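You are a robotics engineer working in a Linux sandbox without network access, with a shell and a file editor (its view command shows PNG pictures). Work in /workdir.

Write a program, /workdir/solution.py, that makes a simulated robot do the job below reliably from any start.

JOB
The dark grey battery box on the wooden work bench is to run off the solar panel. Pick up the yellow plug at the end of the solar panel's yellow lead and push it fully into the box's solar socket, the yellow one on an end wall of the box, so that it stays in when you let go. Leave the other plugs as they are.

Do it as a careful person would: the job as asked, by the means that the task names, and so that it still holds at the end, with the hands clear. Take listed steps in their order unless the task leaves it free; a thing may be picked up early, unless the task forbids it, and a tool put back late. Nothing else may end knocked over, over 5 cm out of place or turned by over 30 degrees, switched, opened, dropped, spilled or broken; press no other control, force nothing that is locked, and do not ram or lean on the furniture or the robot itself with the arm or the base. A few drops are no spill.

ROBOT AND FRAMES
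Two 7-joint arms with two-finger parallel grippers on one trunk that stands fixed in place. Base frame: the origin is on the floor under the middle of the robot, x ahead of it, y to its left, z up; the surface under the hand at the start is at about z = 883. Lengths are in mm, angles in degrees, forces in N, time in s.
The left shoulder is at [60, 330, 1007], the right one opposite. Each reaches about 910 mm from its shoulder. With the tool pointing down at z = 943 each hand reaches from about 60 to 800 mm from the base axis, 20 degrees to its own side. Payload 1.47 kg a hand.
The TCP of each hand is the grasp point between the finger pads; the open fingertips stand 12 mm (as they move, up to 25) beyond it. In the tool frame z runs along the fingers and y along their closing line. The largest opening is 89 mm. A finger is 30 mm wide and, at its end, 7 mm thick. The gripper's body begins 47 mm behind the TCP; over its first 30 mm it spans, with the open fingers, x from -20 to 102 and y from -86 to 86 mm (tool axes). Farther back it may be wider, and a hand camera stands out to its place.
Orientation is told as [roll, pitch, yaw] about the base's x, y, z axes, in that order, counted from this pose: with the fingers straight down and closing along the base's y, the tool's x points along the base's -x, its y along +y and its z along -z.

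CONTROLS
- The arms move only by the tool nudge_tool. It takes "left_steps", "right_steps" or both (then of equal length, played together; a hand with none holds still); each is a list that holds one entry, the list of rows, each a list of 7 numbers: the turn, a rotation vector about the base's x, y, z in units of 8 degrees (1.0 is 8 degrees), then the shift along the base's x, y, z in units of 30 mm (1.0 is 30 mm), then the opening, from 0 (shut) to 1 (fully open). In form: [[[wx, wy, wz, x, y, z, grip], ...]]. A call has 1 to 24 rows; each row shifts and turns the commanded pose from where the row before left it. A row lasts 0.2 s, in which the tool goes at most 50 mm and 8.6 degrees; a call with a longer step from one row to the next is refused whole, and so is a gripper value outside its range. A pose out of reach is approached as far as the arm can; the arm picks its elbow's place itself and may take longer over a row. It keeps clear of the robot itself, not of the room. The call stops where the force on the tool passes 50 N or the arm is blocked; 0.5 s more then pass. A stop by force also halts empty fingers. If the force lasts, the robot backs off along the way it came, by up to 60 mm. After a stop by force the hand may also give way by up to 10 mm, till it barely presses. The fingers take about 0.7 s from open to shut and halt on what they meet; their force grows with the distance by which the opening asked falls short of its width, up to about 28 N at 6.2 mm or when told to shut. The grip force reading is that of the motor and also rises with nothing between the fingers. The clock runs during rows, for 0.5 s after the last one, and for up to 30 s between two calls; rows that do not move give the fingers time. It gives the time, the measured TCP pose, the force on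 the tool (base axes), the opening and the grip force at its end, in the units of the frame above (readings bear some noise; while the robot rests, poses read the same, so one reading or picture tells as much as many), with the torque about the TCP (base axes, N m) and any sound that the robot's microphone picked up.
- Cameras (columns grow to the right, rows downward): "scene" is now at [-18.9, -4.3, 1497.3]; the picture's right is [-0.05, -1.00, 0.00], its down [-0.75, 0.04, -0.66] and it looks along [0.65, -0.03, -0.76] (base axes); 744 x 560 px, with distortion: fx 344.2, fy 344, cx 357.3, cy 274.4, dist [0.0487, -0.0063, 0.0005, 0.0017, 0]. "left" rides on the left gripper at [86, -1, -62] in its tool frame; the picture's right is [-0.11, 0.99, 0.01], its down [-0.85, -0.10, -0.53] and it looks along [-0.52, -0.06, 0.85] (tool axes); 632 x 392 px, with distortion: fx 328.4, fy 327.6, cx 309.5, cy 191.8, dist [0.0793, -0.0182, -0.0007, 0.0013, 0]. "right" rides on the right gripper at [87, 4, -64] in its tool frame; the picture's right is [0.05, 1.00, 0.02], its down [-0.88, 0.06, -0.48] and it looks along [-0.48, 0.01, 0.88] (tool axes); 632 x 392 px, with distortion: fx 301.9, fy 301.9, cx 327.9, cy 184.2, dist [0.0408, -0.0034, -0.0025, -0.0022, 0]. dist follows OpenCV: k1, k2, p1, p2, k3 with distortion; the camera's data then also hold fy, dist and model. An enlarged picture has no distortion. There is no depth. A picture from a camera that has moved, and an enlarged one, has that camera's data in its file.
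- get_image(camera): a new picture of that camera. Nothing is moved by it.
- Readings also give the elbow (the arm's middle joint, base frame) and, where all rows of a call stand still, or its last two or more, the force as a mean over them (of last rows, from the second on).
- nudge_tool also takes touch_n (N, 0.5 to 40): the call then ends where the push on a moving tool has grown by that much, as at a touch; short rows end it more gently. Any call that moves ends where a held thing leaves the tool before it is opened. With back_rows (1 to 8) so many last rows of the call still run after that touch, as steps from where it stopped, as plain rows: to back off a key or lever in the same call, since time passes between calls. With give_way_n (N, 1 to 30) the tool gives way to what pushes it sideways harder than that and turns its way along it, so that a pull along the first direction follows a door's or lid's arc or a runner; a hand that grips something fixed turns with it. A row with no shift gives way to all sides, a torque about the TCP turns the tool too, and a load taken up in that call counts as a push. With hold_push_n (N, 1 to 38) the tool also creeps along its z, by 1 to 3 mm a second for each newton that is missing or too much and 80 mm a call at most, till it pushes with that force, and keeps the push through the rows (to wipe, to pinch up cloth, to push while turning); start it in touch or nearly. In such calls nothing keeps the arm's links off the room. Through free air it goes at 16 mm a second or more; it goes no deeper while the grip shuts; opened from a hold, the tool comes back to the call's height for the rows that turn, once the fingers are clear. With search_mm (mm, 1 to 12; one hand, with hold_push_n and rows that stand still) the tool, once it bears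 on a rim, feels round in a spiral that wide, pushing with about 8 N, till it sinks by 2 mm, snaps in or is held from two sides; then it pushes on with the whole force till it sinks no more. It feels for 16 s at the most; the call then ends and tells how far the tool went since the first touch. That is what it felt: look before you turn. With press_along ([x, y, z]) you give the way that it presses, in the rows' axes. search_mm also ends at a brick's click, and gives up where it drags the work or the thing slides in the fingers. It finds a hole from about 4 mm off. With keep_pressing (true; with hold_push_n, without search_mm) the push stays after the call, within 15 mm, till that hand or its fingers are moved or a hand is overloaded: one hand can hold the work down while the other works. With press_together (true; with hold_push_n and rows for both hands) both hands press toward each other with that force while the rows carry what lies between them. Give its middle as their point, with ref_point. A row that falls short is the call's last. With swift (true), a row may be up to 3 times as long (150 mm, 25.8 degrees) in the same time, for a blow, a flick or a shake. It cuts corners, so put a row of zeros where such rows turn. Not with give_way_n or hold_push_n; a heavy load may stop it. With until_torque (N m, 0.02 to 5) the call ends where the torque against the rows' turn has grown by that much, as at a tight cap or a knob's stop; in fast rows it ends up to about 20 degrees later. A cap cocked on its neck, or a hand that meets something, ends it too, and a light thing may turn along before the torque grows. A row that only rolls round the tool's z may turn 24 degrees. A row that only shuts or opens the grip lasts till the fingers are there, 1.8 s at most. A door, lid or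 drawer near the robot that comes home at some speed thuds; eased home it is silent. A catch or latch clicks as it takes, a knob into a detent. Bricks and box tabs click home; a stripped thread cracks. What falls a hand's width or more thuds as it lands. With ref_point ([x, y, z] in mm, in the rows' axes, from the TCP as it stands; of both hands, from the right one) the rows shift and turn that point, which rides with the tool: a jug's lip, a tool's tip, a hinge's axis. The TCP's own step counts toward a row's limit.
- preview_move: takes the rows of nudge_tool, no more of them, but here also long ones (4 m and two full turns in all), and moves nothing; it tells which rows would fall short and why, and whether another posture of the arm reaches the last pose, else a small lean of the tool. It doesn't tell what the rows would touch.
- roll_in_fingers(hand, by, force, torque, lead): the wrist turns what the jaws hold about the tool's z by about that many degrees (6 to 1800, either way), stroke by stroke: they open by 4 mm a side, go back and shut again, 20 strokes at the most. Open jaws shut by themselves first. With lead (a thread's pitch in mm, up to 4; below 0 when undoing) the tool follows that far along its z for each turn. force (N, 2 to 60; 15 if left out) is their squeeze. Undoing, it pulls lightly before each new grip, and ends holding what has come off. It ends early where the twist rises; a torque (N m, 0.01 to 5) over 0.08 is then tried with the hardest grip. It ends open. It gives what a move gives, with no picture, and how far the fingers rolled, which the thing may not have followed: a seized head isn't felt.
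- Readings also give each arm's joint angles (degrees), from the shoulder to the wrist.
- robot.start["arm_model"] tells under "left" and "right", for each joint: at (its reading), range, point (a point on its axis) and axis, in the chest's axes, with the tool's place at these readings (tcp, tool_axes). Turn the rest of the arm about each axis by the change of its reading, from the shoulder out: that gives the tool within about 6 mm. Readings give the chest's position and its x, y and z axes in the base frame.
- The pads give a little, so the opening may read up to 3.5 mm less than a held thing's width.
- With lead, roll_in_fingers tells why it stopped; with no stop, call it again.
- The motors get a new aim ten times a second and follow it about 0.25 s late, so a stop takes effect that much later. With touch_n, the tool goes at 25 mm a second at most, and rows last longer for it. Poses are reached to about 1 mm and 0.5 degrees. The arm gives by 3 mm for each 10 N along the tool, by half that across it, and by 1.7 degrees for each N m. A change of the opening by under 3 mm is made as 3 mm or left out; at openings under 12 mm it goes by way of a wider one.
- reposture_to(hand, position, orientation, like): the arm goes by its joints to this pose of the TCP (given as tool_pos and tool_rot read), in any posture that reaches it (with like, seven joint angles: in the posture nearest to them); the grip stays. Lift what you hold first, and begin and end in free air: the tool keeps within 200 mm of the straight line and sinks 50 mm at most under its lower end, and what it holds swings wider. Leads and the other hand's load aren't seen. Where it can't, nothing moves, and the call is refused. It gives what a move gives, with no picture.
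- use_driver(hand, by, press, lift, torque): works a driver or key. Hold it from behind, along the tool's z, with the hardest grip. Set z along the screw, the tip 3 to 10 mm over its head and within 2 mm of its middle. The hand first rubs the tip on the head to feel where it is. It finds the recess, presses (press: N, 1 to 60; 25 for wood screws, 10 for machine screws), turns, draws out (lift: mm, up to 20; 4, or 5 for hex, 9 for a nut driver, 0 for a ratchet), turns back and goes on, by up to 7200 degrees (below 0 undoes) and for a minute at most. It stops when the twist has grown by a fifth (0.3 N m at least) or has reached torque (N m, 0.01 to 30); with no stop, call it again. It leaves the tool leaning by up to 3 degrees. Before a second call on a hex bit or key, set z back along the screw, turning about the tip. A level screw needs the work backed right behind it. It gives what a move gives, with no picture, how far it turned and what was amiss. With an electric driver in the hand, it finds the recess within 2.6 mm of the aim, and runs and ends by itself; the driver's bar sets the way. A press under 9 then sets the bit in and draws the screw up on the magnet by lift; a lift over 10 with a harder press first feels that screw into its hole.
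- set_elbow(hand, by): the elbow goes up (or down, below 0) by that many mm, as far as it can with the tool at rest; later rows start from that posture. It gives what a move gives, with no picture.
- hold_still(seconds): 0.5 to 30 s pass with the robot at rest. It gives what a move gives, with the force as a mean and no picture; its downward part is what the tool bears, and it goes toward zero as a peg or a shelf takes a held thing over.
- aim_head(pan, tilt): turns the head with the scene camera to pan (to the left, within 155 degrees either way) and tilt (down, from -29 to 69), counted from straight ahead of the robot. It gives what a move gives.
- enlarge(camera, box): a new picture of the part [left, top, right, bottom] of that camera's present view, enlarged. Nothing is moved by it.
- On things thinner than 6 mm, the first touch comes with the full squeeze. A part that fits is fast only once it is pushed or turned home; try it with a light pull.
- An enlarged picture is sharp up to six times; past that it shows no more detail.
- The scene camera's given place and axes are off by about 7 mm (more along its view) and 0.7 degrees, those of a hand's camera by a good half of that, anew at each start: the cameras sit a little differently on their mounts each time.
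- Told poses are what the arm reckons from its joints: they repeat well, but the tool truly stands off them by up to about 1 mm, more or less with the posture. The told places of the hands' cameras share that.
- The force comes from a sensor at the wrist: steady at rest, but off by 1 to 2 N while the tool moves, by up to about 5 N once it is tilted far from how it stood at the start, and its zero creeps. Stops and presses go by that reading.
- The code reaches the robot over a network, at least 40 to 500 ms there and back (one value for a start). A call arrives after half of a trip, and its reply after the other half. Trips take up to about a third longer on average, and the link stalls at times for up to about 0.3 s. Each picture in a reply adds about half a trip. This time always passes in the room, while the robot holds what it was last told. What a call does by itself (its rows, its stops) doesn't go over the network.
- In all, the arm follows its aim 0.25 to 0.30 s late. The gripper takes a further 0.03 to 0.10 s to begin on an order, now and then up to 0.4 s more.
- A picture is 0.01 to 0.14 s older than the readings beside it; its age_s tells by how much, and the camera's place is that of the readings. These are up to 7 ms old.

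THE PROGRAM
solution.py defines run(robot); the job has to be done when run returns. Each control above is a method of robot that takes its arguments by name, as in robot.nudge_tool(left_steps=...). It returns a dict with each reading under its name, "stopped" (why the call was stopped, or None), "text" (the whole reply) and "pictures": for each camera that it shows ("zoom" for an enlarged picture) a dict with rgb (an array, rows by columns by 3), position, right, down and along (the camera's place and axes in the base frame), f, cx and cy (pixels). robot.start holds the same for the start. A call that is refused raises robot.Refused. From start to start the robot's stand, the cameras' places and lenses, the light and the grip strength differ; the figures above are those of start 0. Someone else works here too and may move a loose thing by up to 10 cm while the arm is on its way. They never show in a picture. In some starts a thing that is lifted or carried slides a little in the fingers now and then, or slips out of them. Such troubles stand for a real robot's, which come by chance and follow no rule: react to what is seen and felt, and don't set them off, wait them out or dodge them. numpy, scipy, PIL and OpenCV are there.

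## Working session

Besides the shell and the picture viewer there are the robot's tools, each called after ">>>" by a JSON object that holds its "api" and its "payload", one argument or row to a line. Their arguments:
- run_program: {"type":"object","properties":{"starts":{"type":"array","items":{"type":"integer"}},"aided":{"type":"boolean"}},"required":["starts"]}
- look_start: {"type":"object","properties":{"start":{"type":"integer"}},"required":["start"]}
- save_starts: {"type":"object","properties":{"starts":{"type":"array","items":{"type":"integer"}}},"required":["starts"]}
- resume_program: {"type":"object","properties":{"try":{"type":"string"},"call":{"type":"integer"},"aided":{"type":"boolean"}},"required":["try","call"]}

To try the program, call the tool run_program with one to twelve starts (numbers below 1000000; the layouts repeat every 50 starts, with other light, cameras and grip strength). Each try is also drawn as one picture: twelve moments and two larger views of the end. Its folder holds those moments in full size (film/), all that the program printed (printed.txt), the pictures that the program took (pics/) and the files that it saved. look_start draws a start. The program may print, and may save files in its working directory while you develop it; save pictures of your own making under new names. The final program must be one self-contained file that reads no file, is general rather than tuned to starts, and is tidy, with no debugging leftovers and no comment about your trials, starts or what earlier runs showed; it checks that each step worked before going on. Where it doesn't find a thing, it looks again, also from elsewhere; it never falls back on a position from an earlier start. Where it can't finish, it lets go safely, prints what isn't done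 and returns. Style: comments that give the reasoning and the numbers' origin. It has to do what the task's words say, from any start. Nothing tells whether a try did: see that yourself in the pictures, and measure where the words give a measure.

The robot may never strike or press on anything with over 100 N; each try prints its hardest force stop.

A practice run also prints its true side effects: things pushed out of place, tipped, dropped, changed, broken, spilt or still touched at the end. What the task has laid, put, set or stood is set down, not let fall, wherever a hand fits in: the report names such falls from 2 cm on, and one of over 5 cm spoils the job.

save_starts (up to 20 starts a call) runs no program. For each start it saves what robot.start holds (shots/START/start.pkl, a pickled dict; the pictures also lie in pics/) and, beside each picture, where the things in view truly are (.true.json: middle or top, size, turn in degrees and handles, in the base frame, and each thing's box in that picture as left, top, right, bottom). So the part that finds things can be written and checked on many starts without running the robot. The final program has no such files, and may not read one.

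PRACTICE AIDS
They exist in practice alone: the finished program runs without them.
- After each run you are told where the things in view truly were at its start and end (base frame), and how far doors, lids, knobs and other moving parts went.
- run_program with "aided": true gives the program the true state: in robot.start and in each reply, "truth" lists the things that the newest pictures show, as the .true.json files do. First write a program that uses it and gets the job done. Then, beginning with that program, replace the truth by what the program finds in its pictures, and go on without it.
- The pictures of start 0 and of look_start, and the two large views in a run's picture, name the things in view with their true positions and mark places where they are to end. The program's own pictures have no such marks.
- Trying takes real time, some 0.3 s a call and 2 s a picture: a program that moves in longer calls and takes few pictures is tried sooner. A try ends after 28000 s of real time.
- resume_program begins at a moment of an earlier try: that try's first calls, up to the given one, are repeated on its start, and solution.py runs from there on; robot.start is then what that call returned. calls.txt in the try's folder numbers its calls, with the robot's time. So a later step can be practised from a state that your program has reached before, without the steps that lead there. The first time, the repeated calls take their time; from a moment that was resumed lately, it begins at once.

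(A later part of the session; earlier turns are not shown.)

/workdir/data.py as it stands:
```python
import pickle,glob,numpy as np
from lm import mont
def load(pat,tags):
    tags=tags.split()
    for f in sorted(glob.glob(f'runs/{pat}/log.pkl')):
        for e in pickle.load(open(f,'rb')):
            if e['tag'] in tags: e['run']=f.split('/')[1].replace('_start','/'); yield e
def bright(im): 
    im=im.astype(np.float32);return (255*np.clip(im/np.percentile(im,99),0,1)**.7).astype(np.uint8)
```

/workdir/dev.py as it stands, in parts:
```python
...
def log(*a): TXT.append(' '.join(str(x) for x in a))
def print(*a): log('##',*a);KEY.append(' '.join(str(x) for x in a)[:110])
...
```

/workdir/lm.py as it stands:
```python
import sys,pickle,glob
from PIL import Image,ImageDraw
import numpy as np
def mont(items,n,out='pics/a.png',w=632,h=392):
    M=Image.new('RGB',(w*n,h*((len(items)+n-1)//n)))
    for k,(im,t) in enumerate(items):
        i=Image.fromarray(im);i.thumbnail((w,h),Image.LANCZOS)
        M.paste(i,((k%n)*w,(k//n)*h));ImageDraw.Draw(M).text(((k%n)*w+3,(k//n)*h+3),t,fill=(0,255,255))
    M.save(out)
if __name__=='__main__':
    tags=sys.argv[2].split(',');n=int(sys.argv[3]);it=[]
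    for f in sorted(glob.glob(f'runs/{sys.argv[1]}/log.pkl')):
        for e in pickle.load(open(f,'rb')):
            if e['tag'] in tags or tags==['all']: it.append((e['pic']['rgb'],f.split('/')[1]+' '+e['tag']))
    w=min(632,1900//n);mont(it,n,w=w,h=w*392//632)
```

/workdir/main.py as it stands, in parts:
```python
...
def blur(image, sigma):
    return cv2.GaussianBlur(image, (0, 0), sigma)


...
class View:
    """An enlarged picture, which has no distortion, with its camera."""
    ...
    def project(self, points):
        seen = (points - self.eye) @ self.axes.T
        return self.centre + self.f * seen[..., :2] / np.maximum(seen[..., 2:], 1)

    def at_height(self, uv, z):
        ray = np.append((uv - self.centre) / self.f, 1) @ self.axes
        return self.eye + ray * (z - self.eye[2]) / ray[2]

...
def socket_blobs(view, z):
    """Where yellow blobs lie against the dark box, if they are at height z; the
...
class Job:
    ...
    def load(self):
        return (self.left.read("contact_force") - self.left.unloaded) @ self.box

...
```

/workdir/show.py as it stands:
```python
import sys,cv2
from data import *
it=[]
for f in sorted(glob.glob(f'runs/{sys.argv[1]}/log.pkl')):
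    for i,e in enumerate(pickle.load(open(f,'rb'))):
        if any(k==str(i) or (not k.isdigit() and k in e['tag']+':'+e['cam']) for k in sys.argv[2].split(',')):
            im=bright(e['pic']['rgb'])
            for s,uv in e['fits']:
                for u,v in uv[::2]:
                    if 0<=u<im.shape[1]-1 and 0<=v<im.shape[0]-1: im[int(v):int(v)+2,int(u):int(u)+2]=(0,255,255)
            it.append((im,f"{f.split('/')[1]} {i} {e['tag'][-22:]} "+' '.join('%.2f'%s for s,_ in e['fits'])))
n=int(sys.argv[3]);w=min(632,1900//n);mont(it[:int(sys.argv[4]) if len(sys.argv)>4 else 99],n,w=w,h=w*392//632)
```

>>> {"api": "run_program", "payload": {
  "starts": [17,18,22,23,24,26,27,28,29],
  "aided": true
}}

```text
start 17: the program ran to its end; ended at 113 s after 71 calls; force stops 0; side effects: none; picture: runs/022_start17/film.png
truly, at the start (base frame, mm): solar panel plug middle [480.0, 121.0, 882.0], turned -94.0 degrees; battery box solar socket middle [761.0, -65.0, 944.0], turned 3.0 degrees; solar panel lead middle [560.0, 178.0, 879.0]; modem plug middle [482.0, -184.0, 882.0], turned -23.0 degrees; work light plug middle [490.0, -87.0, 882.0], turned 165.0 degrees; red charger plug middle [559.0, -40.0, 882.0], turned -139.0 degrees; battery box switch middle [666.0, -235.0, 979.0], turned to -13.0 degrees (shut -13.0, open 13.0); water glass middle [525.0, 444.0, 926.0], turned -107.0 degrees; battery box lid middle [730.0, -203.0, 1034.0], turned to -0.0 degrees (shut 0.0, open 112.0); work light lead middle [648.0, 23.0, 879.0]; battery box handle middle [752.0, -201.0, 1047.0], turned to -0.0 degrees (shut 0.0, open 90.0)
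truly, at the end (base frame, mm): solar panel plug middle [760.0, -46.0, 944.0], turned -171.0 degrees; battery box solar socket middle [761.0, -65.0, 944.0], turned 3.0 degrees; red charger plug middle [559.0, -40.0, 882.0], turned -139.0 degrees; work light lead middle [648.0, 23.0, 879.0]; solar panel lead middle [666.0, 113.0, 889.0]; work light plug middle [490.0, -87.0, 882.0], turned 165.0 degrees; red charger lead middle [725.0, -35.0, 879.0]; battery box middle [729.0, -206.0, 949.0], turned -87.0 degrees; modem plug middle [482.0, -184.0, 882.0], turned -23.0 degrees; battery box switch middle [666.0, -235.0, 979.0], turned to -13.0 degrees (shut -13.0, open 13.0); battery box lid middle [730.0, -203.0, 1034.0], turned to -0.0 degrees (shut 0.0, open 112.0); battery box handle middle [752.0, -201.0, 1047.0], turned to -0.0 degrees (shut 0.0, open 90.0); work light switch middle [875.0, 55.0, 904.0], turned to -13.0 degrees (shut -13.0, open 13.0); work light middle [889.0, 56.0, 966.0], turned -87.0 degrees; solar panel middle [777.0, 311.0, 885.0], turned -87.0 degrees; fan plug middle [612.0, -331.0, 882.0], turned -134.0 degrees
truly, parts that move: battery box switch turns from -13 (shut) to 13 (open) degrees: -13 at the start, -13 to -13 on the way, -13 at the end; battery box lid turns from 0 (shut) to 112 (open) degrees: -0 at the start, -0 to -0 on the way, -0 at the end; battery box handle turns from 0 (shut) to 90 (open) degrees: -0 at the start, -0 to -0 on the way, -0 at the end; test lamp switch turns from -13 (shut) to 13 (open) degrees: -13 at the start, -13 to -13 on the way, -13 at the end; work light switch turns from -13 (shut) to 13 (open) degrees: -13 at the start, -13 to -13 on the way, -13 at the end; battery box latch turns from 0 (shut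) to 80 (open) degrees: -0 at the start, -0 to -0 on the way, -0 at the end
gap -0.0
gap 0.1
Done: the yellow plug is home in the solar socket.

start 18: the program ran to its end; ended at 117 s after 75 calls; force stops 0; side effects: none; picture: runs/022_start18/film.png
truly, at the start (base frame, mm): solar panel plug middle [528.0, 119.0, 885.0], turned -59.0 degrees; battery box solar socket middle [764.0, -107.0, 947.0], turned 0.0 degrees; modem plug middle [484.0, -252.0, 885.0], turned -39.0 degrees; work light plug middle [542.0, -132.0, 885.0], turned -165.0 degrees; battery box switch middle [662.0, -273.0, 982.0], turned to -13.0 degrees (shut -13.0, open 13.0); fan plug middle [530.0, -325.0, 885.0], turned 179.0 degrees; battery box lid middle [728.0, -243.0, 1037.0], turned to -0.0 degrees (shut 0.0, open 112.0); red charger plug middle [627.0, -86.0, 885.0], turned -173.0 degrees; battery box handle middle [750.0, -242.0, 1050.0], turned to -0.0 degrees (shut 0.0, open 90.0)
truly, at the end (base frame, mm): solar panel plug middle [765.0, -87.0, 947.0], turned -175.0 degrees; battery box solar socket middle [764.0, -107.0, 947.0], turned 0.0 degrees; work light lead middle [656.0, -11.0, 882.0]; red charger plug middle [627.0, -86.0, 885.0], turned -173.0 degrees; solar panel lead middle [676.0, 81.0, 892.0]; work light plug middle [542.0, -132.0, 885.0], turned -165.0 degrees; red charger lead middle [793.0, -49.0, 882.0]; battery box middle [726.0, -247.0, 952.0], turned -90.0 degrees; battery box switch middle [662.0, -273.0, 982.0], turned to -13.0 degrees (shut -13.0, open 13.0); modem plug middle [484.0, -252.0, 885.0], turned -39.0 degrees; battery box lid middle [728.0, -243.0, 1037.0], turned to -0.0 degrees (shut 0.0, open 112.0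); battery box handle middle [750.0, -242.0, 1050.0], turned to -0.0 degrees (shut 0.0, open 90.0); work light switch middle [883.0, 8.0, 907.0], turned to -13.0 degrees (shut -13.0, open 13.0); work light middle [898.0, 8.0, 969.0], turned -90.0 degrees; fan plug middle [530.0, -325.0, 885.0], turned 179.0 degrees; solar panel middle [795.0, 268.0, 888.0], turned -90.0 degrees
truly, parts that move: battery box switch turns from -13 (shut) to 13 (open) degrees: -13 at the start, -13 to -13 on the way, -13 at the end; battery box lid turns from 0 (shut) to 112 (open) degrees: -0 at the start, -0 to -0 on the way, -0 at the end; battery box handle turns from 0 (shut) to 90 (open) degrees: -0 at the start, -0 to -0 on the way, -0 at the end; battery box latch turns from 0 (shut) to 80 (open) degrees: -0 at the start, -0 to -0 on the way, -0 at the end; work light switch turns from -13 (shut) to 13 (open) degrees: -13 at the start, -13 to -13 on the way, -13 at the end; test lamp switch turns from -13 (shut) to 13 (open) degrees: -13 at the start, -13 to -13 on the way, -13 at the end
gap -0.0
gap 0.1
Done: the yellow plug is home in the solar socket.

start 22: the program ran to its end; ended at 118 s after 78 calls; force stops 0; side effects: none; picture: runs/022_start22/film.png
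truly, at the start (base frame, mm): solar panel plug middle [542.0, 105.0, 880.0], turned -43.0 degrees; battery box solar socket middle [757.0, -102.0, 942.0], turned -5.0 degrees; modem plug middle [470.0, -155.0, 880.0], turned -60.0 degrees; red charger plug middle [545.0, -123.0, 880.0], turned 129.0 degrees; battery box switch middle [640.0, -258.0, 977.0], turned to -13.0 degrees (shut -13.0, open 13.0); work light plug middle [552.0, -74.0, 880.0], turned -145.0 degrees; solar panel lead middle [597.0, 159.0, 877.0]; fan plug middle [565.0, -253.0, 881.0], turned -136.0 degrees; battery box lid middle [708.0, -235.0, 1032.0], turned to -0.0 degrees (shut 0.0, open 112.0); battery box handle middle [730.0, -236.0, 1045.0], turned to -0.0 degrees (shut 0.0, open 90.0); modem lead middle [457.0, -420.0, 877.0]; battery box middle [706.0, -238.0, 947.0], turned -95.0 degrees; work light lead middle [659.0, 21.0, 877.0]; fan lead middle [618.0, -326.0, 877.0]; water glass middle [611.0, 421.0, 924.0], turned -79.0 degrees
truly, at the end (base frame, mm): solar panel plug middle [758.0, -83.0, 942.0], turned -177.0 degrees; battery box solar socket middle [757.0, -102.0, 942.0], turned -5.0 degrees; work light lead middle [659.0, 21.0, 877.0]; solar panel lead middle [688.0, 93.0, 888.0]; work light plug middle [552.0, -74.0, 880.0], turned -145.0 degrees; red charger plug middle [545.0, -123.0, 880.0], turned 129.0 degrees; red charger lead middle [766.0, -90.0, 877.0]; modem plug middle [470.0, -155.0, 880.0], turned -60.0 degrees; battery box middle [706.0, -238.0, 947.0], turned -95.0 degrees; battery box switch middle [640.0, -258.0, 977.0], turned to -13.0 degrees (shut -13.0, open 13.0); battery box lid middle [708.0, -235.0, 1032.0], turned to -0.0 degrees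 (shut 0.0, open 112.0); fan plug middle [565.0, -253.0, 881.0], turned -136.0 degrees; battery box handle middle [731.0, -235.0, 1045.0], turned to -0.0 degrees (shut 0.0, open 90.0); work light middle [900.0, 1.0, 964.0], turned -95.0 degrees; solar panel middle [822.0, 269.0, 883.0], turned -95.0 degrees; battery box latch middle [696.0, -377.0, 995.0], turned to -0.0 degrees (shut 0.0, open 80.0)
truly, parts that move: battery box switch turns from -13 (shut) to 13 (open) degrees: -13 at the start, -13 to -13 on the way, -13 at the end; battery box lid turns from 0 (shut) to 112 (open) degrees: -0 at the start, -0 to -0 on the way, -0 at the end; battery box handle turns from 0 (shut) to 90 (open) degrees: -0 at the start, -0 to -0 on the way, -0 at the end; battery box latch turns from 0 (shut) to 80 (open) degrees: -0 at the start, -0 to -0 on the way, -0 at the end; work light switch turns from -13 (shut) to 13 (open) degrees: -13 at the start, -13 to -13 on the way, -13 at the end; test lamp switch turns from -13 (shut) to 13 (open) degrees: -13 at the start, -13 to -13 on the way, -13 at the end
gap -0.2
gap -0.1
Done: the yellow plug is home in the solar socket.

start 23: the program ran to its end; ended at 149 s after 89 calls; force stops 0; side effects: none; picture: runs/022_start23/film.png
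truly, at the start (base frame, mm): solar panel plug middle [551.0, 168.0, 895.0], turned -41.0 degrees; battery box solar socket middle [785.0, -60.0, 958.0], turned 3.0 degrees; solar panel lead middle [585.0, 177.0, 892.0]; modem plug middle [528.0, -166.0, 895.0], turned 3.0 degrees
truly, at the end (base frame, mm): solar panel plug middle [784.0, -43.0, 957.0], turned -171.0 degrees; battery box solar socket middle [785.0, -62.0, 958.0], turned 3.0 degrees; work light lead middle [675.0, 45.0, 892.0]; work light plug middle [577.0, -40.0, 895.0], turned -136.0 degrees; solar panel lead middle [684.0, 115.0, 902.0]; red charger plug middle [658.0, -103.0, 895.0], turned -157.0 degrees; red charger lead middle [794.0, -18.0, 892.0]; modem plug middle [528.0, -166.0, 895.0], turned 3.0 degrees; battery box middle [754.0, -204.0, 963.0], turned -87.0 degrees; battery box switch middle [691.0, -233.0, 993.0], turned to -13.0 degrees (shut -13.0, open 13.0); battery box lid middle [756.0, -200.0, 1047.0], turned to -0.0 degrees (shut 0.0, open 112.0); battery box handle middle [778.0, -198.0, 1060.0], turned to -0.0 degrees (shut 0.0, open 90.0); work light switch middle [898.0, 61.0, 918.0], turned to -13.0 degrees (shut -13.0, open 13.0); work light middle [913.0, 62.0, 979.0], turned -87.0 degrees; fan plug middle [575.0, -312.0, 895.0], turned -178.0 degrees; solar panel middle [798.0, 316.0, 899.0], turned -87.0 degrees
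truly, parts that move: battery box switch turns from -13 (shut) to 13 (open) degrees: -13 at the start, -13 to -13 on the way, -13 at the end; battery box lid turns from 0 (shut) to 112 (open) degrees: -0 at the start, -0 to -0 on the way, -0 at the end; work light switch turns from -13 (shut) to 13 (open) degrees: -13 at the start, -13 to -13 on the way, -13 at the end; test lamp switch turns from -13 (shut) to 13 (open) degrees: -13 at the start, -13 to -13 on the way, -13 at the end; battery box handle turns from 0 (shut) to 90 (open) degrees: -0 at the start, -0 to -0 on the way, -0 at the end
gap 0.1
gap 0.2
Done: the yellow plug is home in the solar socket.

start 24: the program ran to its end; ended at 114 s after 70 calls; force stops 0; side effects: none; picture: runs/022_start24/film.png
truly, at the start (base frame, mm): solar panel plug middle [517.0, 124.0, 889.0], turned -94.0 degrees; battery box solar socket middle [777.0, -32.0, 952.0], turned 5.0 degrees; solar panel lead middle [565.0, 207.0, 886.0]; work light plug middle [531.0, -5.0, 889.0], turned -128.0 degrees; modem plug middle [493.0, -197.0, 889.0], turned 40.0 degrees; work light lead middle [653.0, 78.0, 886.0]; water glass middle [527.0, 449.0, 934.0], turned -118.0 degrees
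truly, at the end (base frame, mm): solar panel plug middle [775.0, -12.0, 951.0], turned -170.0 degrees; battery box solar socket middle [777.0, -32.0, 952.0], turned 5.0 degrees; work light lead middle [653.0, 78.0, 886.0]; work light plug middle [531.0, -5.0, 889.0], turned -128.0 degrees; solar panel lead middle [669.0, 145.0, 896.0]; red charger plug middle [636.0, -32.0, 889.0], turned -106.0 degrees; red charger lead middle [759.0, 10.0, 886.0]; battery box middle [751.0, -174.0, 957.0], turned -85.0 degrees; battery box switch middle [690.0, -206.0, 987.0], turned to -13.0 degrees (shut -13.0, open 13.0); modem plug middle [493.0, -197.0, 889.0], turned 40.0 degrees; battery box lid middle [753.0, -171.0, 1041.0], turned to -0.0 degrees (shut 0.0, open 112.0); battery box handle middle [774.0, -168.0, 1054.0], turned to -0.0 degrees (shut 0.0, open 90.0); work light switch middle [884.0, 93.0, 912.0], turned to -13.0 degrees (shut -13.0, open 13.0); work light middle [899.0, 95.0, 973.0], turned -85.0 degrees; fan plug middle [576.0, -282.0, 889.0], turned -152.0 degrees; solar panel middle [774.0, 344.0, 893.0], turned -85.0 degrees
truly, parts that move: battery box switch turns from -13 (shut) to 13 (open) degrees: -13 at the start, -13 to -13 on the way, -13 at the end; battery box lid turns from 0 (shut) to 112 (open) degrees: -0 at the start, -0 to -0 on the way, -0 at the end; test lamp switch turns from -13 (shut) to 13 (open) degrees: -13 at the start, -13 to -13 on the way, -13 at the end; work light switch turns from -13 (shut) to 13 (open) degrees: -13 at the start, -13 to -13 on the way, -13 at the end; battery box handle turns from 0 (shut) to 90 (open) degrees: -0 at the start, -0 to -0 on the way, -0 at the end
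gap -0.0
gap 0.1
Done: the yellow plug is home in the solar socket.

start 26: the program ran to its end; ended at 106 s after 70 calls; force stops 0; side effects: none; picture: runs/022_start26/film.png
truly, at the start (base frame, mm): solar panel plug middle [487.0, 20.0, 877.0], turned -70.0 degrees; battery box solar socket middle [732.0, -151.0, 939.0], turned 2.0 degrees; solar panel lead middle [540.0, 101.0, 874.0]; work light plug middle [478.0, -119.0, 877.0], turned 144.0 degrees; water glass middle [530.0, 347.0, 921.0], turned -81.0 degrees; modem plug middle [431.0, -284.0, 877.0], turned 15.0 degrees; test lamp head middle [752.0, 225.0, 1338.0], turned to -0.0 degrees (shut 0.0, open 75.0); battery box switch middle [635.0, -319.0, 974.0], turned to -13.0 degrees (shut -13.0, open 13.0); red charger plug middle [558.0, -190.0, 877.0], turned -122.0 degrees; battery box lid middle [700.0, -288.0, 1029.0], turned to -0.0 degrees (shut 0.0, open 112.0); battery box handle middle [722.0, -286.0, 1042.0], turned to -0.0 degrees (shut 0.0, open 90.0); work light lead middle [625.0, -12.0, 874.0]
truly, at the end (base frame, mm): solar panel plug middle [732.0, -131.0, 939.0], turned -172.0 degrees; battery box solar socket middle [733.0, -151.0, 939.0], turned 2.0 degrees; work light lead middle [624.0, -12.0, 874.0]; work light plug middle [478.0, -119.0, 877.0], turned 144.0 degrees; solar panel lead middle [633.0, 39.0, 885.0]; red charger plug middle [558.0, -190.0, 877.0], turned -122.0 degrees; red charger lead middle [705.0, -136.0, 874.0]; battery box middle [698.0, -291.0, 944.0], turned -88.0 degrees; modem plug middle [431.0, -284.0, 877.0], turned 15.0 degrees; battery box switch middle [635.0, -319.0, 974.0], turned to -13.0 degrees (shut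 -13.0, open 13.0); battery box lid middle [700.0, -288.0, 1029.0], turned to -0.0 degrees (shut 0.0, open 112.0); battery box handle middle [722.0, -286.0, 1042.0], turned to -0.0 degrees (shut 0.0, open 90.0); work light switch middle [848.0, -32.0, 899.0], turned to -13.0 degrees (shut -13.0, open 13.0); work light middle [863.0, -32.0, 961.0], turned -88.0 degrees; solar panel middle [753.0, 225.0, 880.0], turned -88.0 degrees; fan plug middle [551.0, -402.0, 877.0], turned -162.0 degrees
truly, parts that move: test lamp head turns from 0 (shut) to 75 (open) degrees: -0 at the start, -0 to -0 on the way, -0 at the end; battery box switch turns from -13 (shut) to 13 (open) degrees: -13 at the start, -13 to -13 on the way, -13 at the end; battery box lid turns from 0 (shut) to 112 (open) degrees: -0 at the start, -0 to -0 on the way, -0 at the end; battery box handle turns from 0 (shut) to 90 (open) degrees: -0 at the start, -0 to -0 on the way, -0 at the end; test lamp switch turns from -13 (shut) to 13 (open) degrees: -13 at the start, -13 to -13 on the way, -13 at the end; work light switch turns from -13 (shut) to 13 (open) degrees: -13 at the start, -13 to -13 on the way, -13 at the end
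gap -0.0
gap -0.0
Done: the yellow plug is home in the solar socket.

start 27: the program ran to its end; ended at 111 s after 71 calls; force stops 0; side effects: none; picture: runs/022_start27/film.png
truly, at the start (base frame, mm): solar panel plug middle [526.0, 29.0, 888.0], turned -69.0 degrees; battery box solar socket middle [781.0, -176.0, 950.0], turned -1.0 degrees; modem plug middle [516.0, -263.0, 888.0], turned -1.0 degrees; work light plug middle [548.0, -158.0, 888.0], turned 160.0 degrees; red charger plug middle [604.0, -157.0, 888.0], turned 175.0 degrees; solar panel lead middle [576.0, 61.0, 885.0]; fan plug middle [570.0, -381.0, 888.0], turned 155.0 degrees; battery box switch middle [674.0, -339.0, 985.0], turned to -13.0 degrees (shut -13.0, open 13.0); water glass middle [609.0, 334.0, 932.0], turned -96.0 degrees; battery box lid middle [741.0, -311.0, 1040.0], turned to -0.0 degrees (shut 0.0, open 112.0)
truly, at the end (base frame, mm): solar panel plug middle [781.0, -156.0, 950.0], turned -173.0 degrees; battery box solar socket middle [781.0, -176.0, 950.0], turned -1.0 degrees; work light lead middle [678.0, -52.0, 885.0]; solar panel lead middle [687.0, 1.0, 895.0]; red charger plug middle [604.0, -157.0, 888.0], turned 175.0 degrees; work light plug middle [548.0, -158.0, 888.0], turned 160.0 degrees; red charger lead middle [786.0, -134.0, 885.0]; modem plug middle [516.0, -263.0, 888.0], turned -1.0 degrees; battery box middle [739.0, -315.0, 955.0], turned -91.0 degrees; battery box switch middle [674.0, -339.0, 985.0], turned to -13.0 degrees (shut -13.0, open 13.0); battery box lid middle [741.0, -311.0, 1040.0], turned to -0.0 degrees (shut 0.0, open 112.0); battery box handle middle [763.0, -311.0, 1053.0], turned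 to -0.0 degrees (shut 0.0, open 90.0); work light switch middle [902.0, -64.0, 910.0], turned to -13.0 degrees (shut -13.0, open 13.0); work light middle [917.0, -64.0, 972.0], turned -91.0 degrees; fan plug middle [570.0, -381.0, 888.0], turned 155.0 degrees; solar panel middle [822.0, 198.0, 891.0], turned -91.0 degrees
truly, parts that move: battery box switch turns from -13 (shut) to 13 (open) degrees: -13 at the start, -13 to -13 on the way, -13 at the end; battery box lid turns from 0 (shut) to 112 (open) degrees: -0 at the start, -0 to -0 on the way, -0 at the end; battery box handle turns from 0 (shut) to 90 (open) degrees: -0 at the start, -0 to -0 on the way, -0 at the end; work light switch turns from -13 (shut) to 13 (open) degrees: -13 at the start, -13 to -13 on the way, -13 at the end; test lamp switch turns from -13 (shut) to 13 (open) degrees: -13 at the start, -13 to -13 on the way, -13 at the end
gap -0.1
gap -0.1
Done: the yellow plug is home in the solar socket.

start 28: the program ran to its end; ended at 55 s after 36 calls; force stops 0; side effects: none; picture: runs/022_start28/film.png
truly, at the start (base frame, mm): solar panel plug middle [528.0, 68.0, 886.0], turned -79.0 degrees; battery box solar socket middle [815.0, -94.0, 948.0], turned 6.0 degrees; solar panel lead middle [607.0, 148.0, 883.0]; work light plug middle [579.0, -71.0, 886.0], turned 163.0 degrees; modem plug middle [534.0, -183.0, 886.0], turned -32.0 degrees
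truly, at the end (base frame, mm): solar panel plug middle [528.0, 68.0, 886.0], turned -79.0 degrees; battery box solar socket middle [815.0, -94.0, 948.0], turned 6.0 degrees; water glass middle [610.0, 390.0, 930.0], turned -68.0 degrees; modem plug middle [534.0, -183.0, 886.0], turned -32.0 degrees; solar panel lead middle [607.0, 148.0, 883.0]; fan plug middle [622.0, -306.0, 886.0], turned -167.0 degrees; modem lead middle [599.0, -456.0, 883.0]
truly, parts that move: battery box switch turns from -13 (shut) to 13 (open) degrees: -13 at the start, -13 to -13 on the way, -13 at the end
Setback: neither the plug nor its lead can be got at.
Laying the plug where it can be picked up.
Setback: neither the plug nor its lead can be got at.
Laying the plug where it can be picked up.
Setback: neither the plug nor its lead can be got at.
Laying the plug where it can be picked up.
Setback: neither the plug nor its lead can be got at.
Laying the plug where it can be picked up.
Setback: neither the plug nor its lead can be got at.
Laying the plug where it can be picked up.
Setback: neither the plug nor its lead can be got at.
Laying the plug where it can be picked up.
Setback: neither the plug nor its lead can be got at.
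Not done: the yellow plug is not home in the solar socket.

start 29: the program ran to its end; ended at 111 s after 73 calls; force stops 0; side effects: none; picture: runs/022_start29/film.png
truly, at the start (base frame, mm): solar panel plug middle [534.0, 117.0, 881.0], turned -80.0 degrees; battery box solar socket middle [736.0, -106.0, 943.0], turned 0.0 degrees; modem plug middle [499.0, -232.0, 881.0], turned -48.0 degrees; work light plug middle [500.0, -108.0, 881.0], turned -129.0 degrees; battery box switch middle [634.0, -271.0, 978.0], turned to -13.0 degrees (shut -13.0, open 13.0); solar panel lead middle [560.0, 140.0, 878.0]; battery box lid middle [700.0, -242.0, 1033.0], turned to -0.0 degrees (shut 0.0, open 112.0); battery box handle middle [722.0, -241.0, 1046.0], turned to -0.0 degrees (shut 0.0, open 90.0); red charger plug middle [568.0, -92.0, 881.0], turned -130.0 degrees; fan plug middle [534.0, -370.0, 881.0], turned 145.0 degrees; test lamp head middle [767.0, 269.0, 1342.0], turned to -0.0 degrees (shut 0.0, open 75.0)
truly, at the end (base frame, mm): solar panel plug middle [737.0, -86.0, 943.0], turned -171.0 degrees; battery box solar socket middle [737.0, -106.0, 943.0], turned 0.0 degrees; work light lead middle [626.0, -19.0, 879.0]; solar panel lead middle [642.0, 66.0, 887.0]; red charger plug middle [568.0, -92.0, 881.0], turned -130.0 degrees; work light plug middle [500.0, -108.0, 881.0], turned -129.0 degrees; red charger lead middle [717.0, -70.0, 878.0]; battery box middle [698.0, -245.0, 948.0], turned -90.0 degrees; modem plug middle [499.0, -232.0, 881.0], turned -48.0 degrees; battery box switch middle [634.0, -271.0, 978.0], turned to -13.0 degrees (shut -13.0, open 13.0); battery box lid middle [700.0, -242.0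, 1033.0], turned to -0.0 degrees (shut 0.0, open 112.0); battery box handle middle [722.0, -241.0, 1046.0], turned to -0.0 degrees (shut 0.0, open 90.0); work light switch middle [855.0, 10.0, 903.0], turned to -13.0 degrees (shut -13.0, open 13.0); work light middle [870.0, 10.0, 965.0], turned -90.0 degrees; fan plug middle [534.0, -370.0, 881.0], turned 145.0 degrees; solar panel middle [768.0, 269.0, 884.0], turned -90.0 degrees
truly, parts that move: battery box switch turns from -13 (shut) to 13 (open) degrees: -13 at the start, -13 to -13 on the way, -13 at the end; battery box lid turns from 0 (shut) to 112 (open) degrees: -0 at the start, -0 to -0 on the way, -0 at the end; battery box handle turns from 0 (shut) to 90 (open) degrees: -0 at the start, -0 to -0 on the way, -0 at the end; test lamp head turns from 0 (shut) to 75 (open) degrees: -0 at the start, -0 to -0 on the way, -0 at the end; work light switch turns from -13 (shut) to 13 (open) degrees: -13 at the start, -13 to -13 on the way, -13 at the end; test lamp switch turns from -13 (shut) to 13 (open) degrees: -13 at the start, -13 to -13 on the way, -13 at the end
gap -0.0
gap 0.1
Done: the yellow plug is home in the solar socket.
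```

```bash
cd /workdir && cut -c1-250 runs/022_start28/full.txt | head -50; python show.py '022_start28' 2,3,4,5 2
```

```text
1 get_ready/move r 1.5 [329.6, -169.9, 1150.5] [0.2, 22.0, 0.1] F [-0.9, 0.9, 0.4] o 18.8 0.1 q [37, -12, -12, 98, 7, 113, -152]  
   PIC 0 get_ready/calibrate right | plug [528.0, 68.0, 886.0] hd 11.0 tilt 90 inhand [-153.5, -45.8, 308.8] relsock [-268.5, 185.1, -62.0] sock [814.0, -88.0, 948.0] 6.0
     fit 1.96 [316.0, -170.1, 1146.6] moved [-0.2, -0.2, 8.0] yaw 0.0 0.8s
3 get_ready/move r 5.2 [331.0, -328.8, 1199.2] [-0.4, 0.2, 0.1] F [-0.1, 0.0, 0.4] o 18.8 0.1 q [32, -35, -17, 107, -10, 107, -165]  
4 get_ready/raise_elbow r 6.5 [331.1, -328.8, 1199.2] [-0.4, 0.1, 0.1] F [-0.2, 0.1, 0.3] o 18.8 0.0 q [17, -33, -9, 107, -5, 105, -172]  
5 get_ready/move l 7.8 [329.8, 170.6, 1150.7] [-0.4, 21.8, -0.3] F [-0.1, -0.2, -0.1] o 18.5 0.1 q [37, -13, -12, 98, 7, 113, -152]  
   PIC 1 get_ready/calibrate left | plug [528.0, 68.0, 886.0] hd 11.0 tilt 90 inhand [-282.8, -100.4, 172.7] relsock [-268.5, 185.1, -62.0] sock [814.0, -88.0, 948.0] 6.0
     fit 1.97 [315.0, 171.6, 1138.8] moved [-1.5, 1.0, -0.0] yaw 0.0 0.7s
7 get_ready/move l 10.6 [329.9, 280.1, 1148.4] [0.3, 0.4, 20.1] F [-0.1, -0.2, 0.0] o 18.5 0.1 q [29, -37, -11, 118, -6, 98, -140]  
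8 get_ready/raise_elbow l 11.6 [329.9, 279.8, 1148.8] [0.3, 0.4, 20.0] F [0.1, -0.2, 0.0] o 18.5 0.0 q [29, -36, -11, 118, -6, 98, -140]  
   PIC 2 find_socket/survey scene | plug [528.0, 68.0, 886.0] hd 11.0 tilt 90 inhand [-115.5, -268.1, 260.6] relsock [-268.5, 185.1, -62.0] sock [814.0, -88.0, 948.0] 6.0
11 find_socket/travel/move l 15.2 [369.0, 181.9, 1060.8] [0.1, -25.1, 0.1] F [-0.1, -0.3, -0.2] o 18.5 0.0 q [35, -44, -1, 146, -17, 58, -139]  
   PIC 3 find_socket/search_socket left | plug [528.0, 68.0, 886.0] hd 11.0 tilt 90 inhand [-69.7, -114.6, 225.5] relsock [-268.5, 185.1, -62.0] sock [814.0, -88.0, 948.0] 6.0
   PIC 4 find_socket/search_socket/sight_socket left | plug [528.0, 68.0, 886.0] hd 11.0 tilt 90 inhand [-69.7, -114.6, 225.5] relsock [-268.5, 185.1, -62.0] sock [814.0, -88.0, 948.0] 6.0
     fit 0.15 [419.5, 121.6, 958.1] moved [-21.5, 12.5, 7.1] yaw 20.4 9.3s
   PIC 5 find_socket/search_socket/sight_socket left | plug [528.0, 68.0, 886.0] hd 11.0 tilt 90 inhand [-69.7, -114.6, 225.5] relsock [-268.5, 185.1, -62.0] sock [814.0, -88.0, 948.0] 6.0
     fit 1.24 [812.9, -89.1, 949.2] moved [33.8, -17.1, -1.8] yaw 5.4 0.7s
15 find_socket/retrace/step_back/move l 28.1 [329.9, 280.8, 1148.9] [0.0, 0.2, 20.1] F [-0.2, 0.1, 0.1] o 18.5 0.1 q [30, -37, -11, 118, -7, 98, -140]  
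16 find_socket/retrace/step_back/raise_elbow l 29.2 [330.1, 280.5, 1148.8] [0.2, 0.3, 20.1] F [-0.1, -0.1, -0.1] o 18.5 0.0 q [30, -37, -11, 118, -7, 98, -140]  
  == take_socket ([812.9, -89.1, 949.2], 5.4, 'err', [-1.4, -1.1, 1.2])
   PIC 6 pick_up/find_plug/bench_views/survey scene | plug [528.0, 68.0, 886.0] hd 11.0 tilt 90 inhand [-114.2, -268.5, 261.3] relsock [-268.5, 185.1, -62.0] sock [814.0, -88.0, 948.0] 6.0
  == find_plug ([960.2, 81.8, 886.7], 120.0)
## Laying the plug where it can be picked up.
## Setback: neither the plug nor its lead can be got at.
   PIC 7 pick_up/find_plug/bench_views/survey scene | plug [528.0, 68.0, 886.0] hd 11.0 tilt 90 inhand [-114.2, -268.5, 261.3] relsock [-268.5, 185.1, -62.0] sock [814.0, -88.0, 948.0] 6.0
  == find_plug ([960.2, 81.8, 886.7], 120.0)
## Laying the plug where it can be picked up.
## Setback: neither the plug nor its lead can be got at.
   PIC 8 pick_up/find_plug/bench_views/survey scene | plug [528.0, 68.0, 886.0] hd 11.0 tilt 90 inhand [-114.2, -268.5, 261.3] relsock [-268.5, 185.1, -62.0] sock [814.0, -88.0, 948.0] 6.0
  == find_plug ([960.2, 81.8, 886.7], 120.0)
## Laying the plug where it can be picked up.
## Setback: neither the plug nor its lead can be got at.
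   PIC 9 pick_up/find_plug/bench_views/survey scene | plug [528.0, 68.0, 886.0] hd 11.0 tilt 90 inhand [-114.2, -268.5, 261.3] relsock [-268.5, 185.1, -62.0] sock [814.0, -88.0, 948.0] 6.0
  == find_plug ([960.2, 81.8, 886.7], 120.0)
## Laying the plug where it can be picked up.
## Setback: neither the plug nor its lead can be got at.
   PIC 10 pick_up/find_plug/bench_views/survey scene | plug [528.0, 68.0, 886.0] hd 11.0 tilt 90 inhand [-114.2, -268.5, 261.3] relsock [-268.5, 185.1, -62.0] sock [814.0, -88.0, 948.0] 6.0
  == find_plug ([955.5, 86.0, 886.7], 127.5)
## Laying the plug where it can be picked up.
## Setback: neither the plug nor its lead can be got at.
   PIC 11 pick_up/find_plug/bench_views/survey scene | plug [528.0, 68.0, 886.0] hd 11.0 tilt 90 inhand [-114.2, -268.5, 261.3] relsock [-268.5, 185.1, -62.0] sock [814.0, -88.0, 948.0] 6.0
  == find_plug ([955.5, 86.0, 886.7], 127.5)
## Laying the plug where it can be picked up.
## Setback: neither the plug nor its lead can be got at.
   PIC 12 pick_up/find_plug/bench_views/survey scene | plug [528.0, 68.0, 886.0] hd 11.0 tilt 90 inhand [-114.2, -268.5, 261.3] relsock [-268.5, 185.1, -62.0] sock [814.0, -88.0, 948.0] 6.0
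  == find_plug ([955.5, 86.0, 886.7], 127.5)
## Laying the plug where it can be picked up.
## Setback: neither the plug nor its lead can be got at.
   PIC 13 pick_up/find_plug/bench_views/survey scene | plug [528.0, 68.0, 886.0] hd 11.0 tilt 90 inhand [-114.2, -268.5, 261.3] relsock [-268.5, 185.1, -62.0] sock [814.0, -88.0, 948.0] 6.0
  == find_plug ([960.2, 81.8, 886.7], 120.0)
```

View /workdir/pics/a.png

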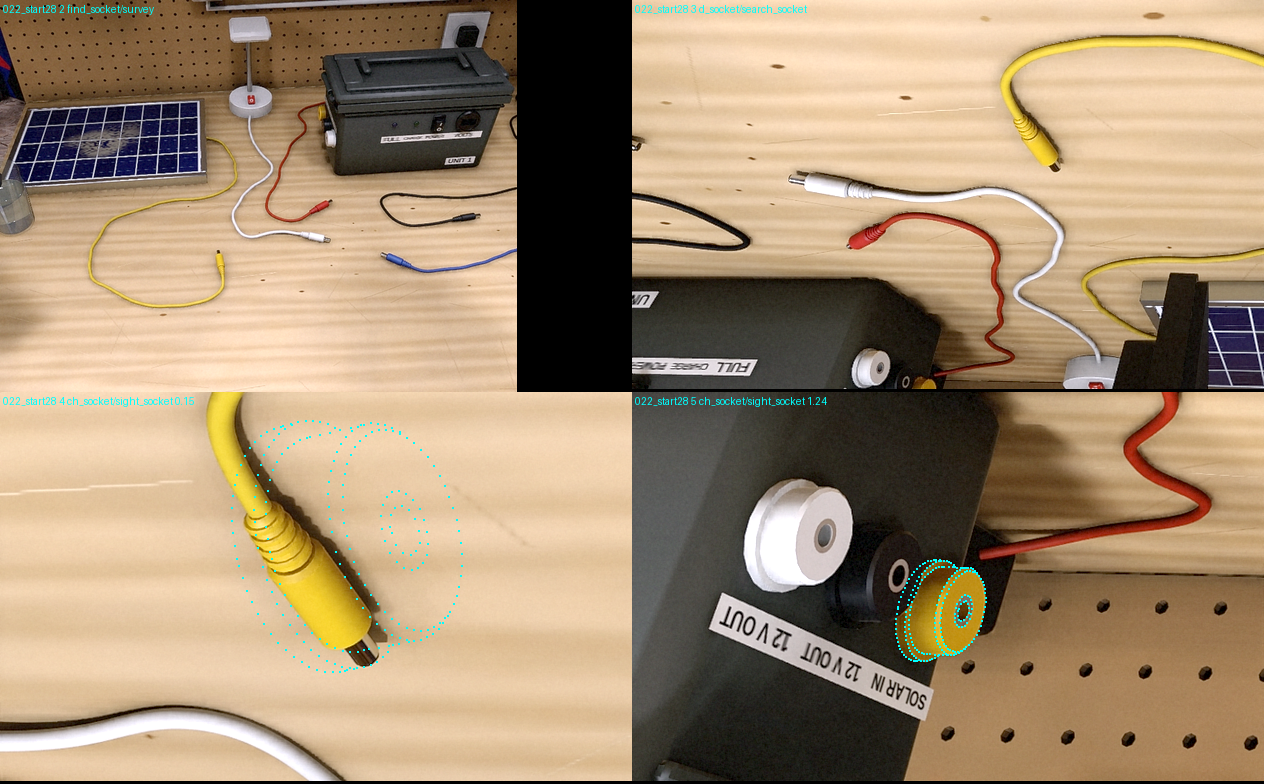

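```bash
cd /workdir && cat data.py | head -40; ls shots | wc -l; cat > t9.py <<'E'
import pickle,glob,numpy as np
from main import *
for f in sorted(glob.glob('runs/0[12]*/log.pkl')):
    try: L=pickle.load(open(f,'rb'))
    except Exception: continue
    if not L or not isinstance(L[0],dict) or 'cam' not in L[0]: continue
    es=[e for e in L if e.get('cam')=='scene']
    if not es or 'T' not in es[0] or 'battery box solar socket' not in es[0]['T']: continue
    e=es[0];v=View(e['pic'],0);S=np.array(e['T']['battery box solar socket']['centre'])
    bl=socket_blobs(v,S[2]);d=[np.linalg.norm(b-S) for b in bl];k=int(np.argmin(d))
    grey=v.rgb.mean(2);scale=v.f/np.linalg.norm(S-v.eye)
    o=[]
    for b in bl[:3]:
        u,w=v.project(b).astype(int);r=int(30*scale);p=grey[max(0,w-r):w+r,max(0,u-r):u+r]
        o.append((round(float(blur(v.yellow,3*scale)[w,u]),2),round(float(np.percentile(p,20)/np.median(grey)),2)))
    print(f.split('/')[1],k,len(bl),np.round(bl[k]-S),o)
E
python t9.py
```

```text
import pickle,glob,numpy as np
from lm import mont
def load(pat,tags):
    tags=tags.split()
    for f in sorted(glob.glob(f'runs/{pat}/log.pkl')):
        for e in pickle.load(open(f,'rb')):
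            if e['tag'] in tags: e['run']=f.split('/')[1].replace('_start','/'); yield e
def bright(im): 
    im=im.astype(np.float32);return (255*np.clip(im/np.percentile(im,99),0,1)**.7).astype(np.uint8)
30
011_start0 9 14 [-3.  5.  0.] [(0.75, 0.75), (0.65, 0.2), (0.62, 0.6)]
012_start1 7 30 [ 6. -3.  0.] [(0.64, 0.77), (0.63, 0.74), (0.55, 0.71)]
012_start2 5 16 [ 8. -7.  0.] [(0.62, 0.5), (0.59, 0.13), (0.54, 0.17)]
012_start3 7 46 [  8. -11.   0.] [(0.82, 0.68), (0.72, 0.19), (0.79, 1.14)]
012_start4 9 54 [18. 10.  0.] [(0.77, 0.23), (0.77, 0.23), (0.72, 0.78)]
012_start5 8 38 [-16.   6.   0.] [(0.66, 0.87), (0.66, 0.87), (0.66, 0.57)]
012_start6 8 31 [17.  7.  0.] [(0.64, 0.7), (0.64, 0.7), (0.63, 1.32)]
017_start1 7 27 [ 8. -6.  0.] [(0.64, 0.84), (0.63, 0.74), (0.54, 0.72)]
017_start2 5 16 [ 8. -7.  0.] [(0.62, 0.5), (0.59, 0.13), (0.54, 0.17)]
017_start4 9 53 [16. 10.  0.] [(0.77, 0.22), (0.77, 0.22), (0.73, 1.11)]
017_start8 7 90 [ 6. -3.  0.] [(0.71, 0.61), (0.7, 0.76), (0.7, 0.76)]
018_start0 0 1 [-3.  7.  0.] [(0.45, 0.17)]
018_start4 0 3 [19. 11.  0.] [(0.61, 0.13), (0.27, 1.16), (0.27, 1.16)]
019_start1 0 2 [ 6. -5.  0.] [(0.48, 0.22), (0.23, 1.07)]
019_start14 0 2 [4. 9. 0.] [(0.55, 0.16), (0.26, 1.16)]
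019_start2 0 2 [ 9. -7.  0.] [(0.45, 0.16), (0.22, 1.17)]
019_start3 0 8 [ 5. -9.  0.] [(0.6, 0.1), (0.33, 0.6), (0.33, 0.6)]
019_start5 0 1 [-15.   6.   0.] [(0.51, 0.14)]
019_start8 0 8 [ 6. -1.  0.] [(0.52, 0.13), (0.41, 0.08), (0.36, 0.23)]
020_start10 0 18 [5. 5. 0.] [(0.44, 0.33), (0.23, 1.19), (0.23, 1.19)]
020_start16 0 6 [2. 2. 0.] [(0.46, 0.16), (0.36, 0.29), (0.43, 0.22)]
020_start19 0 3 [30. -2.  0.] [(0.56, 0.13), (0.34, 0.45), (0.34, 0.52)]
020_start3 0 7 [ 5. -9.  0.] [(0.6, 0.1), (0.33, 0.59), (0.37, 0.46)]
020_start5 0 2 [-15.   6.   0.] [(0.51, 0.15), (0.37, 0.17)]
020_start6 0 1 [18.  8.  0.] [(0.52, 0.15)]
020_start7 0 6 [21.  7.  0.] [(0.44, 0.17), (0.33, 0.61), (0.32, 0.72)]
020_start9 0 23 [-1.  7.  0.] [(0.54, 0.08), (0.36, 0.33), (0.37, 0.38)]
021_start11 0 36 [33.  7.  0.] [(0.57, 0.12), (0.27, 1.29), (0.46, 0.15)]
021_start12 0 18 [  3. -10.   0.] [(0.59, 0.12), (0.29, 1.32), (0.29, 1.32)]
021_start13 0 25 [20. 18.  0.] [(0.55, 0.27), (0.33, 1.19), (0.33, 1.19)]
021_start15 0 27 [ 14. -10.   0.] [(0.58, 0.1), (0.3, 1.09), (0.3, 1.09)]
021_start19 0 3 [30. -2.  0.] [(0.56, 0.13), (0.34, 0.46), (0.34, 0.52)]
021_start20 0 1 [-7. -1.  0.] [(0.45, 0.19)]
021_start21 0 2 [19.  1.  0.] [(0.51, 0.1), (0.48, 0.03)]
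021_start25 0 1 [0. 5. 0.] [(0.54, 0.19)]
022_start17 0 31 [27. -3.  0.] [(0.58, 0.22), (0.42, 0.22), (0.2, 1.08)]
022_start18 0 30 [0. 5. 0.] [(0.55, 0.17), (0.34, 1.31), (0.43, 0.38)]
022_start22 0 19 [ 16. -11.   0.] [(0.51, 0.31), (0.38, 0.44), (0.38, 0.51)]
022_start23 0 1 [ 1. -6.  0.] [(0.55, 0.18)]
022_start24 0 1 [18.  5.  0.] [(0.41, 0.17)]
022_start26 0 3 [ 9. -1.  0.] [(0.52, 0.14), (0.23, 1.42), (0.23, 1.42)]
022_start27 0 3 [  7. -19.   0.] [(0.49, 0.16), (0.24, 1.12), (0.24, 1.12)]
022_start28 1 10 [ 18. -14.   0.] [(0.61, 1.09), (0.51, 0.09), (0.2, 1.13)]
022_start29 0 6 [ 4. -1.  0.] [(0.46, 0.21), (0.35, 0.17), (0.35, 0.17)]
```

```bash
cd /workdir && cat > t9.py <<'E'
import pickle,glob,numpy as np
from main import *
for f in sorted(glob.glob('runs/01[89]*/log.pkl')+glob.glob('runs/02*/log.pkl')):
    L=pickle.load(open(f,'rb'))
    out=[]
    for e in [e for e in L if e['tag'] in('find_socket/survey','find_socket/search_socket')]:
        v=View(e['pic'],e['corr']);S=np.array(e['T']['battery box solar socket']['centre'])
        bl=socket_blobs(v,S[2]);d=[np.linalg.norm(b-S) for b in bl];k=int(np.argmin(d))
        grey=v.rgb.mean(2);scale=v.f/np.linalg.norm(v.at_height(np.array(grey.shape[::-1]) / 2, S[2])-v.eye)
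        o=[]
        for m in (grey<np.percentile(grey,70),grey<0.6*np.percentile(grey,90),grey<0.45*np.percentile(grey,90)):
            dark=blur(np.float32((v.yellow<0.2)&m),15*scale);ye=blur(v.yellow,3*scale)
            val=lambda b:(lambda u,w:(round(float(ye[w,u]),2),round(float(dark[w,u]),2)))(*v.project(b).astype(int))
            oth=[val(b) for b,dd in zip(bl,d) if dd>45 and val(b)[0]>0.36]
            o.append((val(bl[k])[1],max([x[1] for x in oth],default=None)))
        out.append((k,val(bl[k])[0],o))
    print(f.split('/')[1][4:],str(out).replace(' ','').replace('None','-'))
E
python t9.py
```

```text
start0 [(0,0.44,[(0.25,-),(0.24,-),(0.23,-)])]
start4 [(0,0.6,[(0.19,-),(0.19,-),(0.18,-)])]
start1 [(0,0.47,[(0.33,-),(0.32,-),(0.31,-)])]
start14 [(0,0.55,[(0.3,-),(0.29,-),(0.28,-)])]
start2 [(0,0.45,[(0.37,-),(0.35,-),(0.32,-)])]
start3 [(0,0.59,[(0.28,0.07),(0.28,0.07),(0.27,0.07)])]
start5 [(0,0.51,[(0.18,-),(0.18,-),(0.17,-)])]
start8 [(0,0.52,[(0.26,0.11),(0.25,0.11),(0.25,0.11)])]
start10 [(0,0.44,[(0.29,0.01),(0.28,0.01),(0.28,0.0)])]
start16 [(0,0.45,[(0.3,0.16),(0.3,0.16),(0.3,0.16)])]
start19 [(0,0.55,[(0.15,-),(0.15,-),(0.14,-)])]
start3 [(0,0.59,[(0.29,0.06),(0.29,0.06),(0.28,0.06)])]
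start5 [(0,0.5,[(0.17,0.39),(0.16,0.38),(0.16,0.38)])]
start6 [(0,0.52,[(0.29,-),(0.29,-),(0.28,-)])]
start7 [(0,0.44,[(0.32,-),(0.31,-),(0.3,-)])]
start9 [(0,0.54,[(0.29,0.09),(0.29,0.04),(0.28,0.04)])]
start11 [(0,0.57,[(0.21,0.53),(0.21,0.49),(0.2,0.48)]),(0,0.7,[(0.13,0.0),(0.14,0.0),(0.13,0.0)])]
start12 [(0,0.59,[(0.22,0.01),(0.22,0.01),(0.21,0.01)]),(0,0.71,[(0.2,0.15),(0.2,0.11),(0.19,0.08)])]
start13 [(0,0.55,[(0.29,0.08),(0.29,0.05),(0.28,0.04)]),(0,0.64,[(0.3,-),(0.29,-),(0.28,-)])]
start15 [(0,0.57,[(0.2,0.45),(0.19,0.25),(0.17,0.24)]),(0,0.66,[(0.22,0.21),(0.21,0.12),(0.2,0.06)])]
start19 [(0,0.55,[(0.15,-),(0.15,-),(0.14,-)]),(0,0.57,[(0.23,-),(0.21,-),(0.21,-)])]
start20 [(0,0.45,[(0.29,-),(0.29,-),(0.28,-)]),(0,0.53,[(0.27,-),(0.26,-),(0.24,-)])]
start21 [(0,0.51,[(0.22,0.34),(0.22,0.34),(0.21,0.34)]),(0,0.56,[(0.25,-),(0.24,-),(0.23,-)])]
start25 [(0,0.53,[(0.35,-),(0.34,-),(0.32,-)]),(0,0.63,[(0.24,-),(0.24,-),(0.23,-)])]
start17 [(0,0.58,[(0.22,0.38),(0.22,0.38),(0.21,0.36)]),(0,0.65,[(0.11,0.03),(0.11,0.03),(0.11,0.02)])]
start18 [(0,0.54,[(0.23,0.23),(0.23,0.21),(0.22,0.09)]),(0,0.59,[(0.21,0.02),(0.21,0.02),(0.2,0.01)])]
start22 [(0,0.51,[(0.34,0.73),(0.33,0.67),(0.33,0.63)]),(0,0.61,[(0.15,0.03),(0.14,0.02),(0.13,0.01)])]
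start23 [(0,0.54,[(0.19,-),(0.19,-),(0.18,-)]),(0,0.62,[(0.25,-),(0.24,-),(0.24,-)])]
start24 [(0,0.41,[(0.23,-),(0.22,-),(0.21,-)]),(0,0.5,[(0.29,-),(0.28,-),(0.28,-)])]
start26 [(0,0.52,[(0.22,-),(0.22,-),(0.21,-)]),(0,0.59,[(0.2,-),(0.18,-),(0.16,-)])]
start27 [(0,0.48,[(0.27,-),(0.26,-),(0.24,-)]),(0,0.55,[(0.22,-),(0.2,-),(0.19,-)])]
start28 [(1,0.5,[(0.35,0.18),(0.35,0.0),(0.34,0.0)]),(1,0.39,[(0.46,0.12),(0.42,0.01),(0.41,0.0)])]
start29 [(0,0.46,[(0.2,-),(0.2,-),(0.2,-)]),(0,0.53,[(0.27,0.3),(0.25,0.29),(0.24,0.29)])]
```

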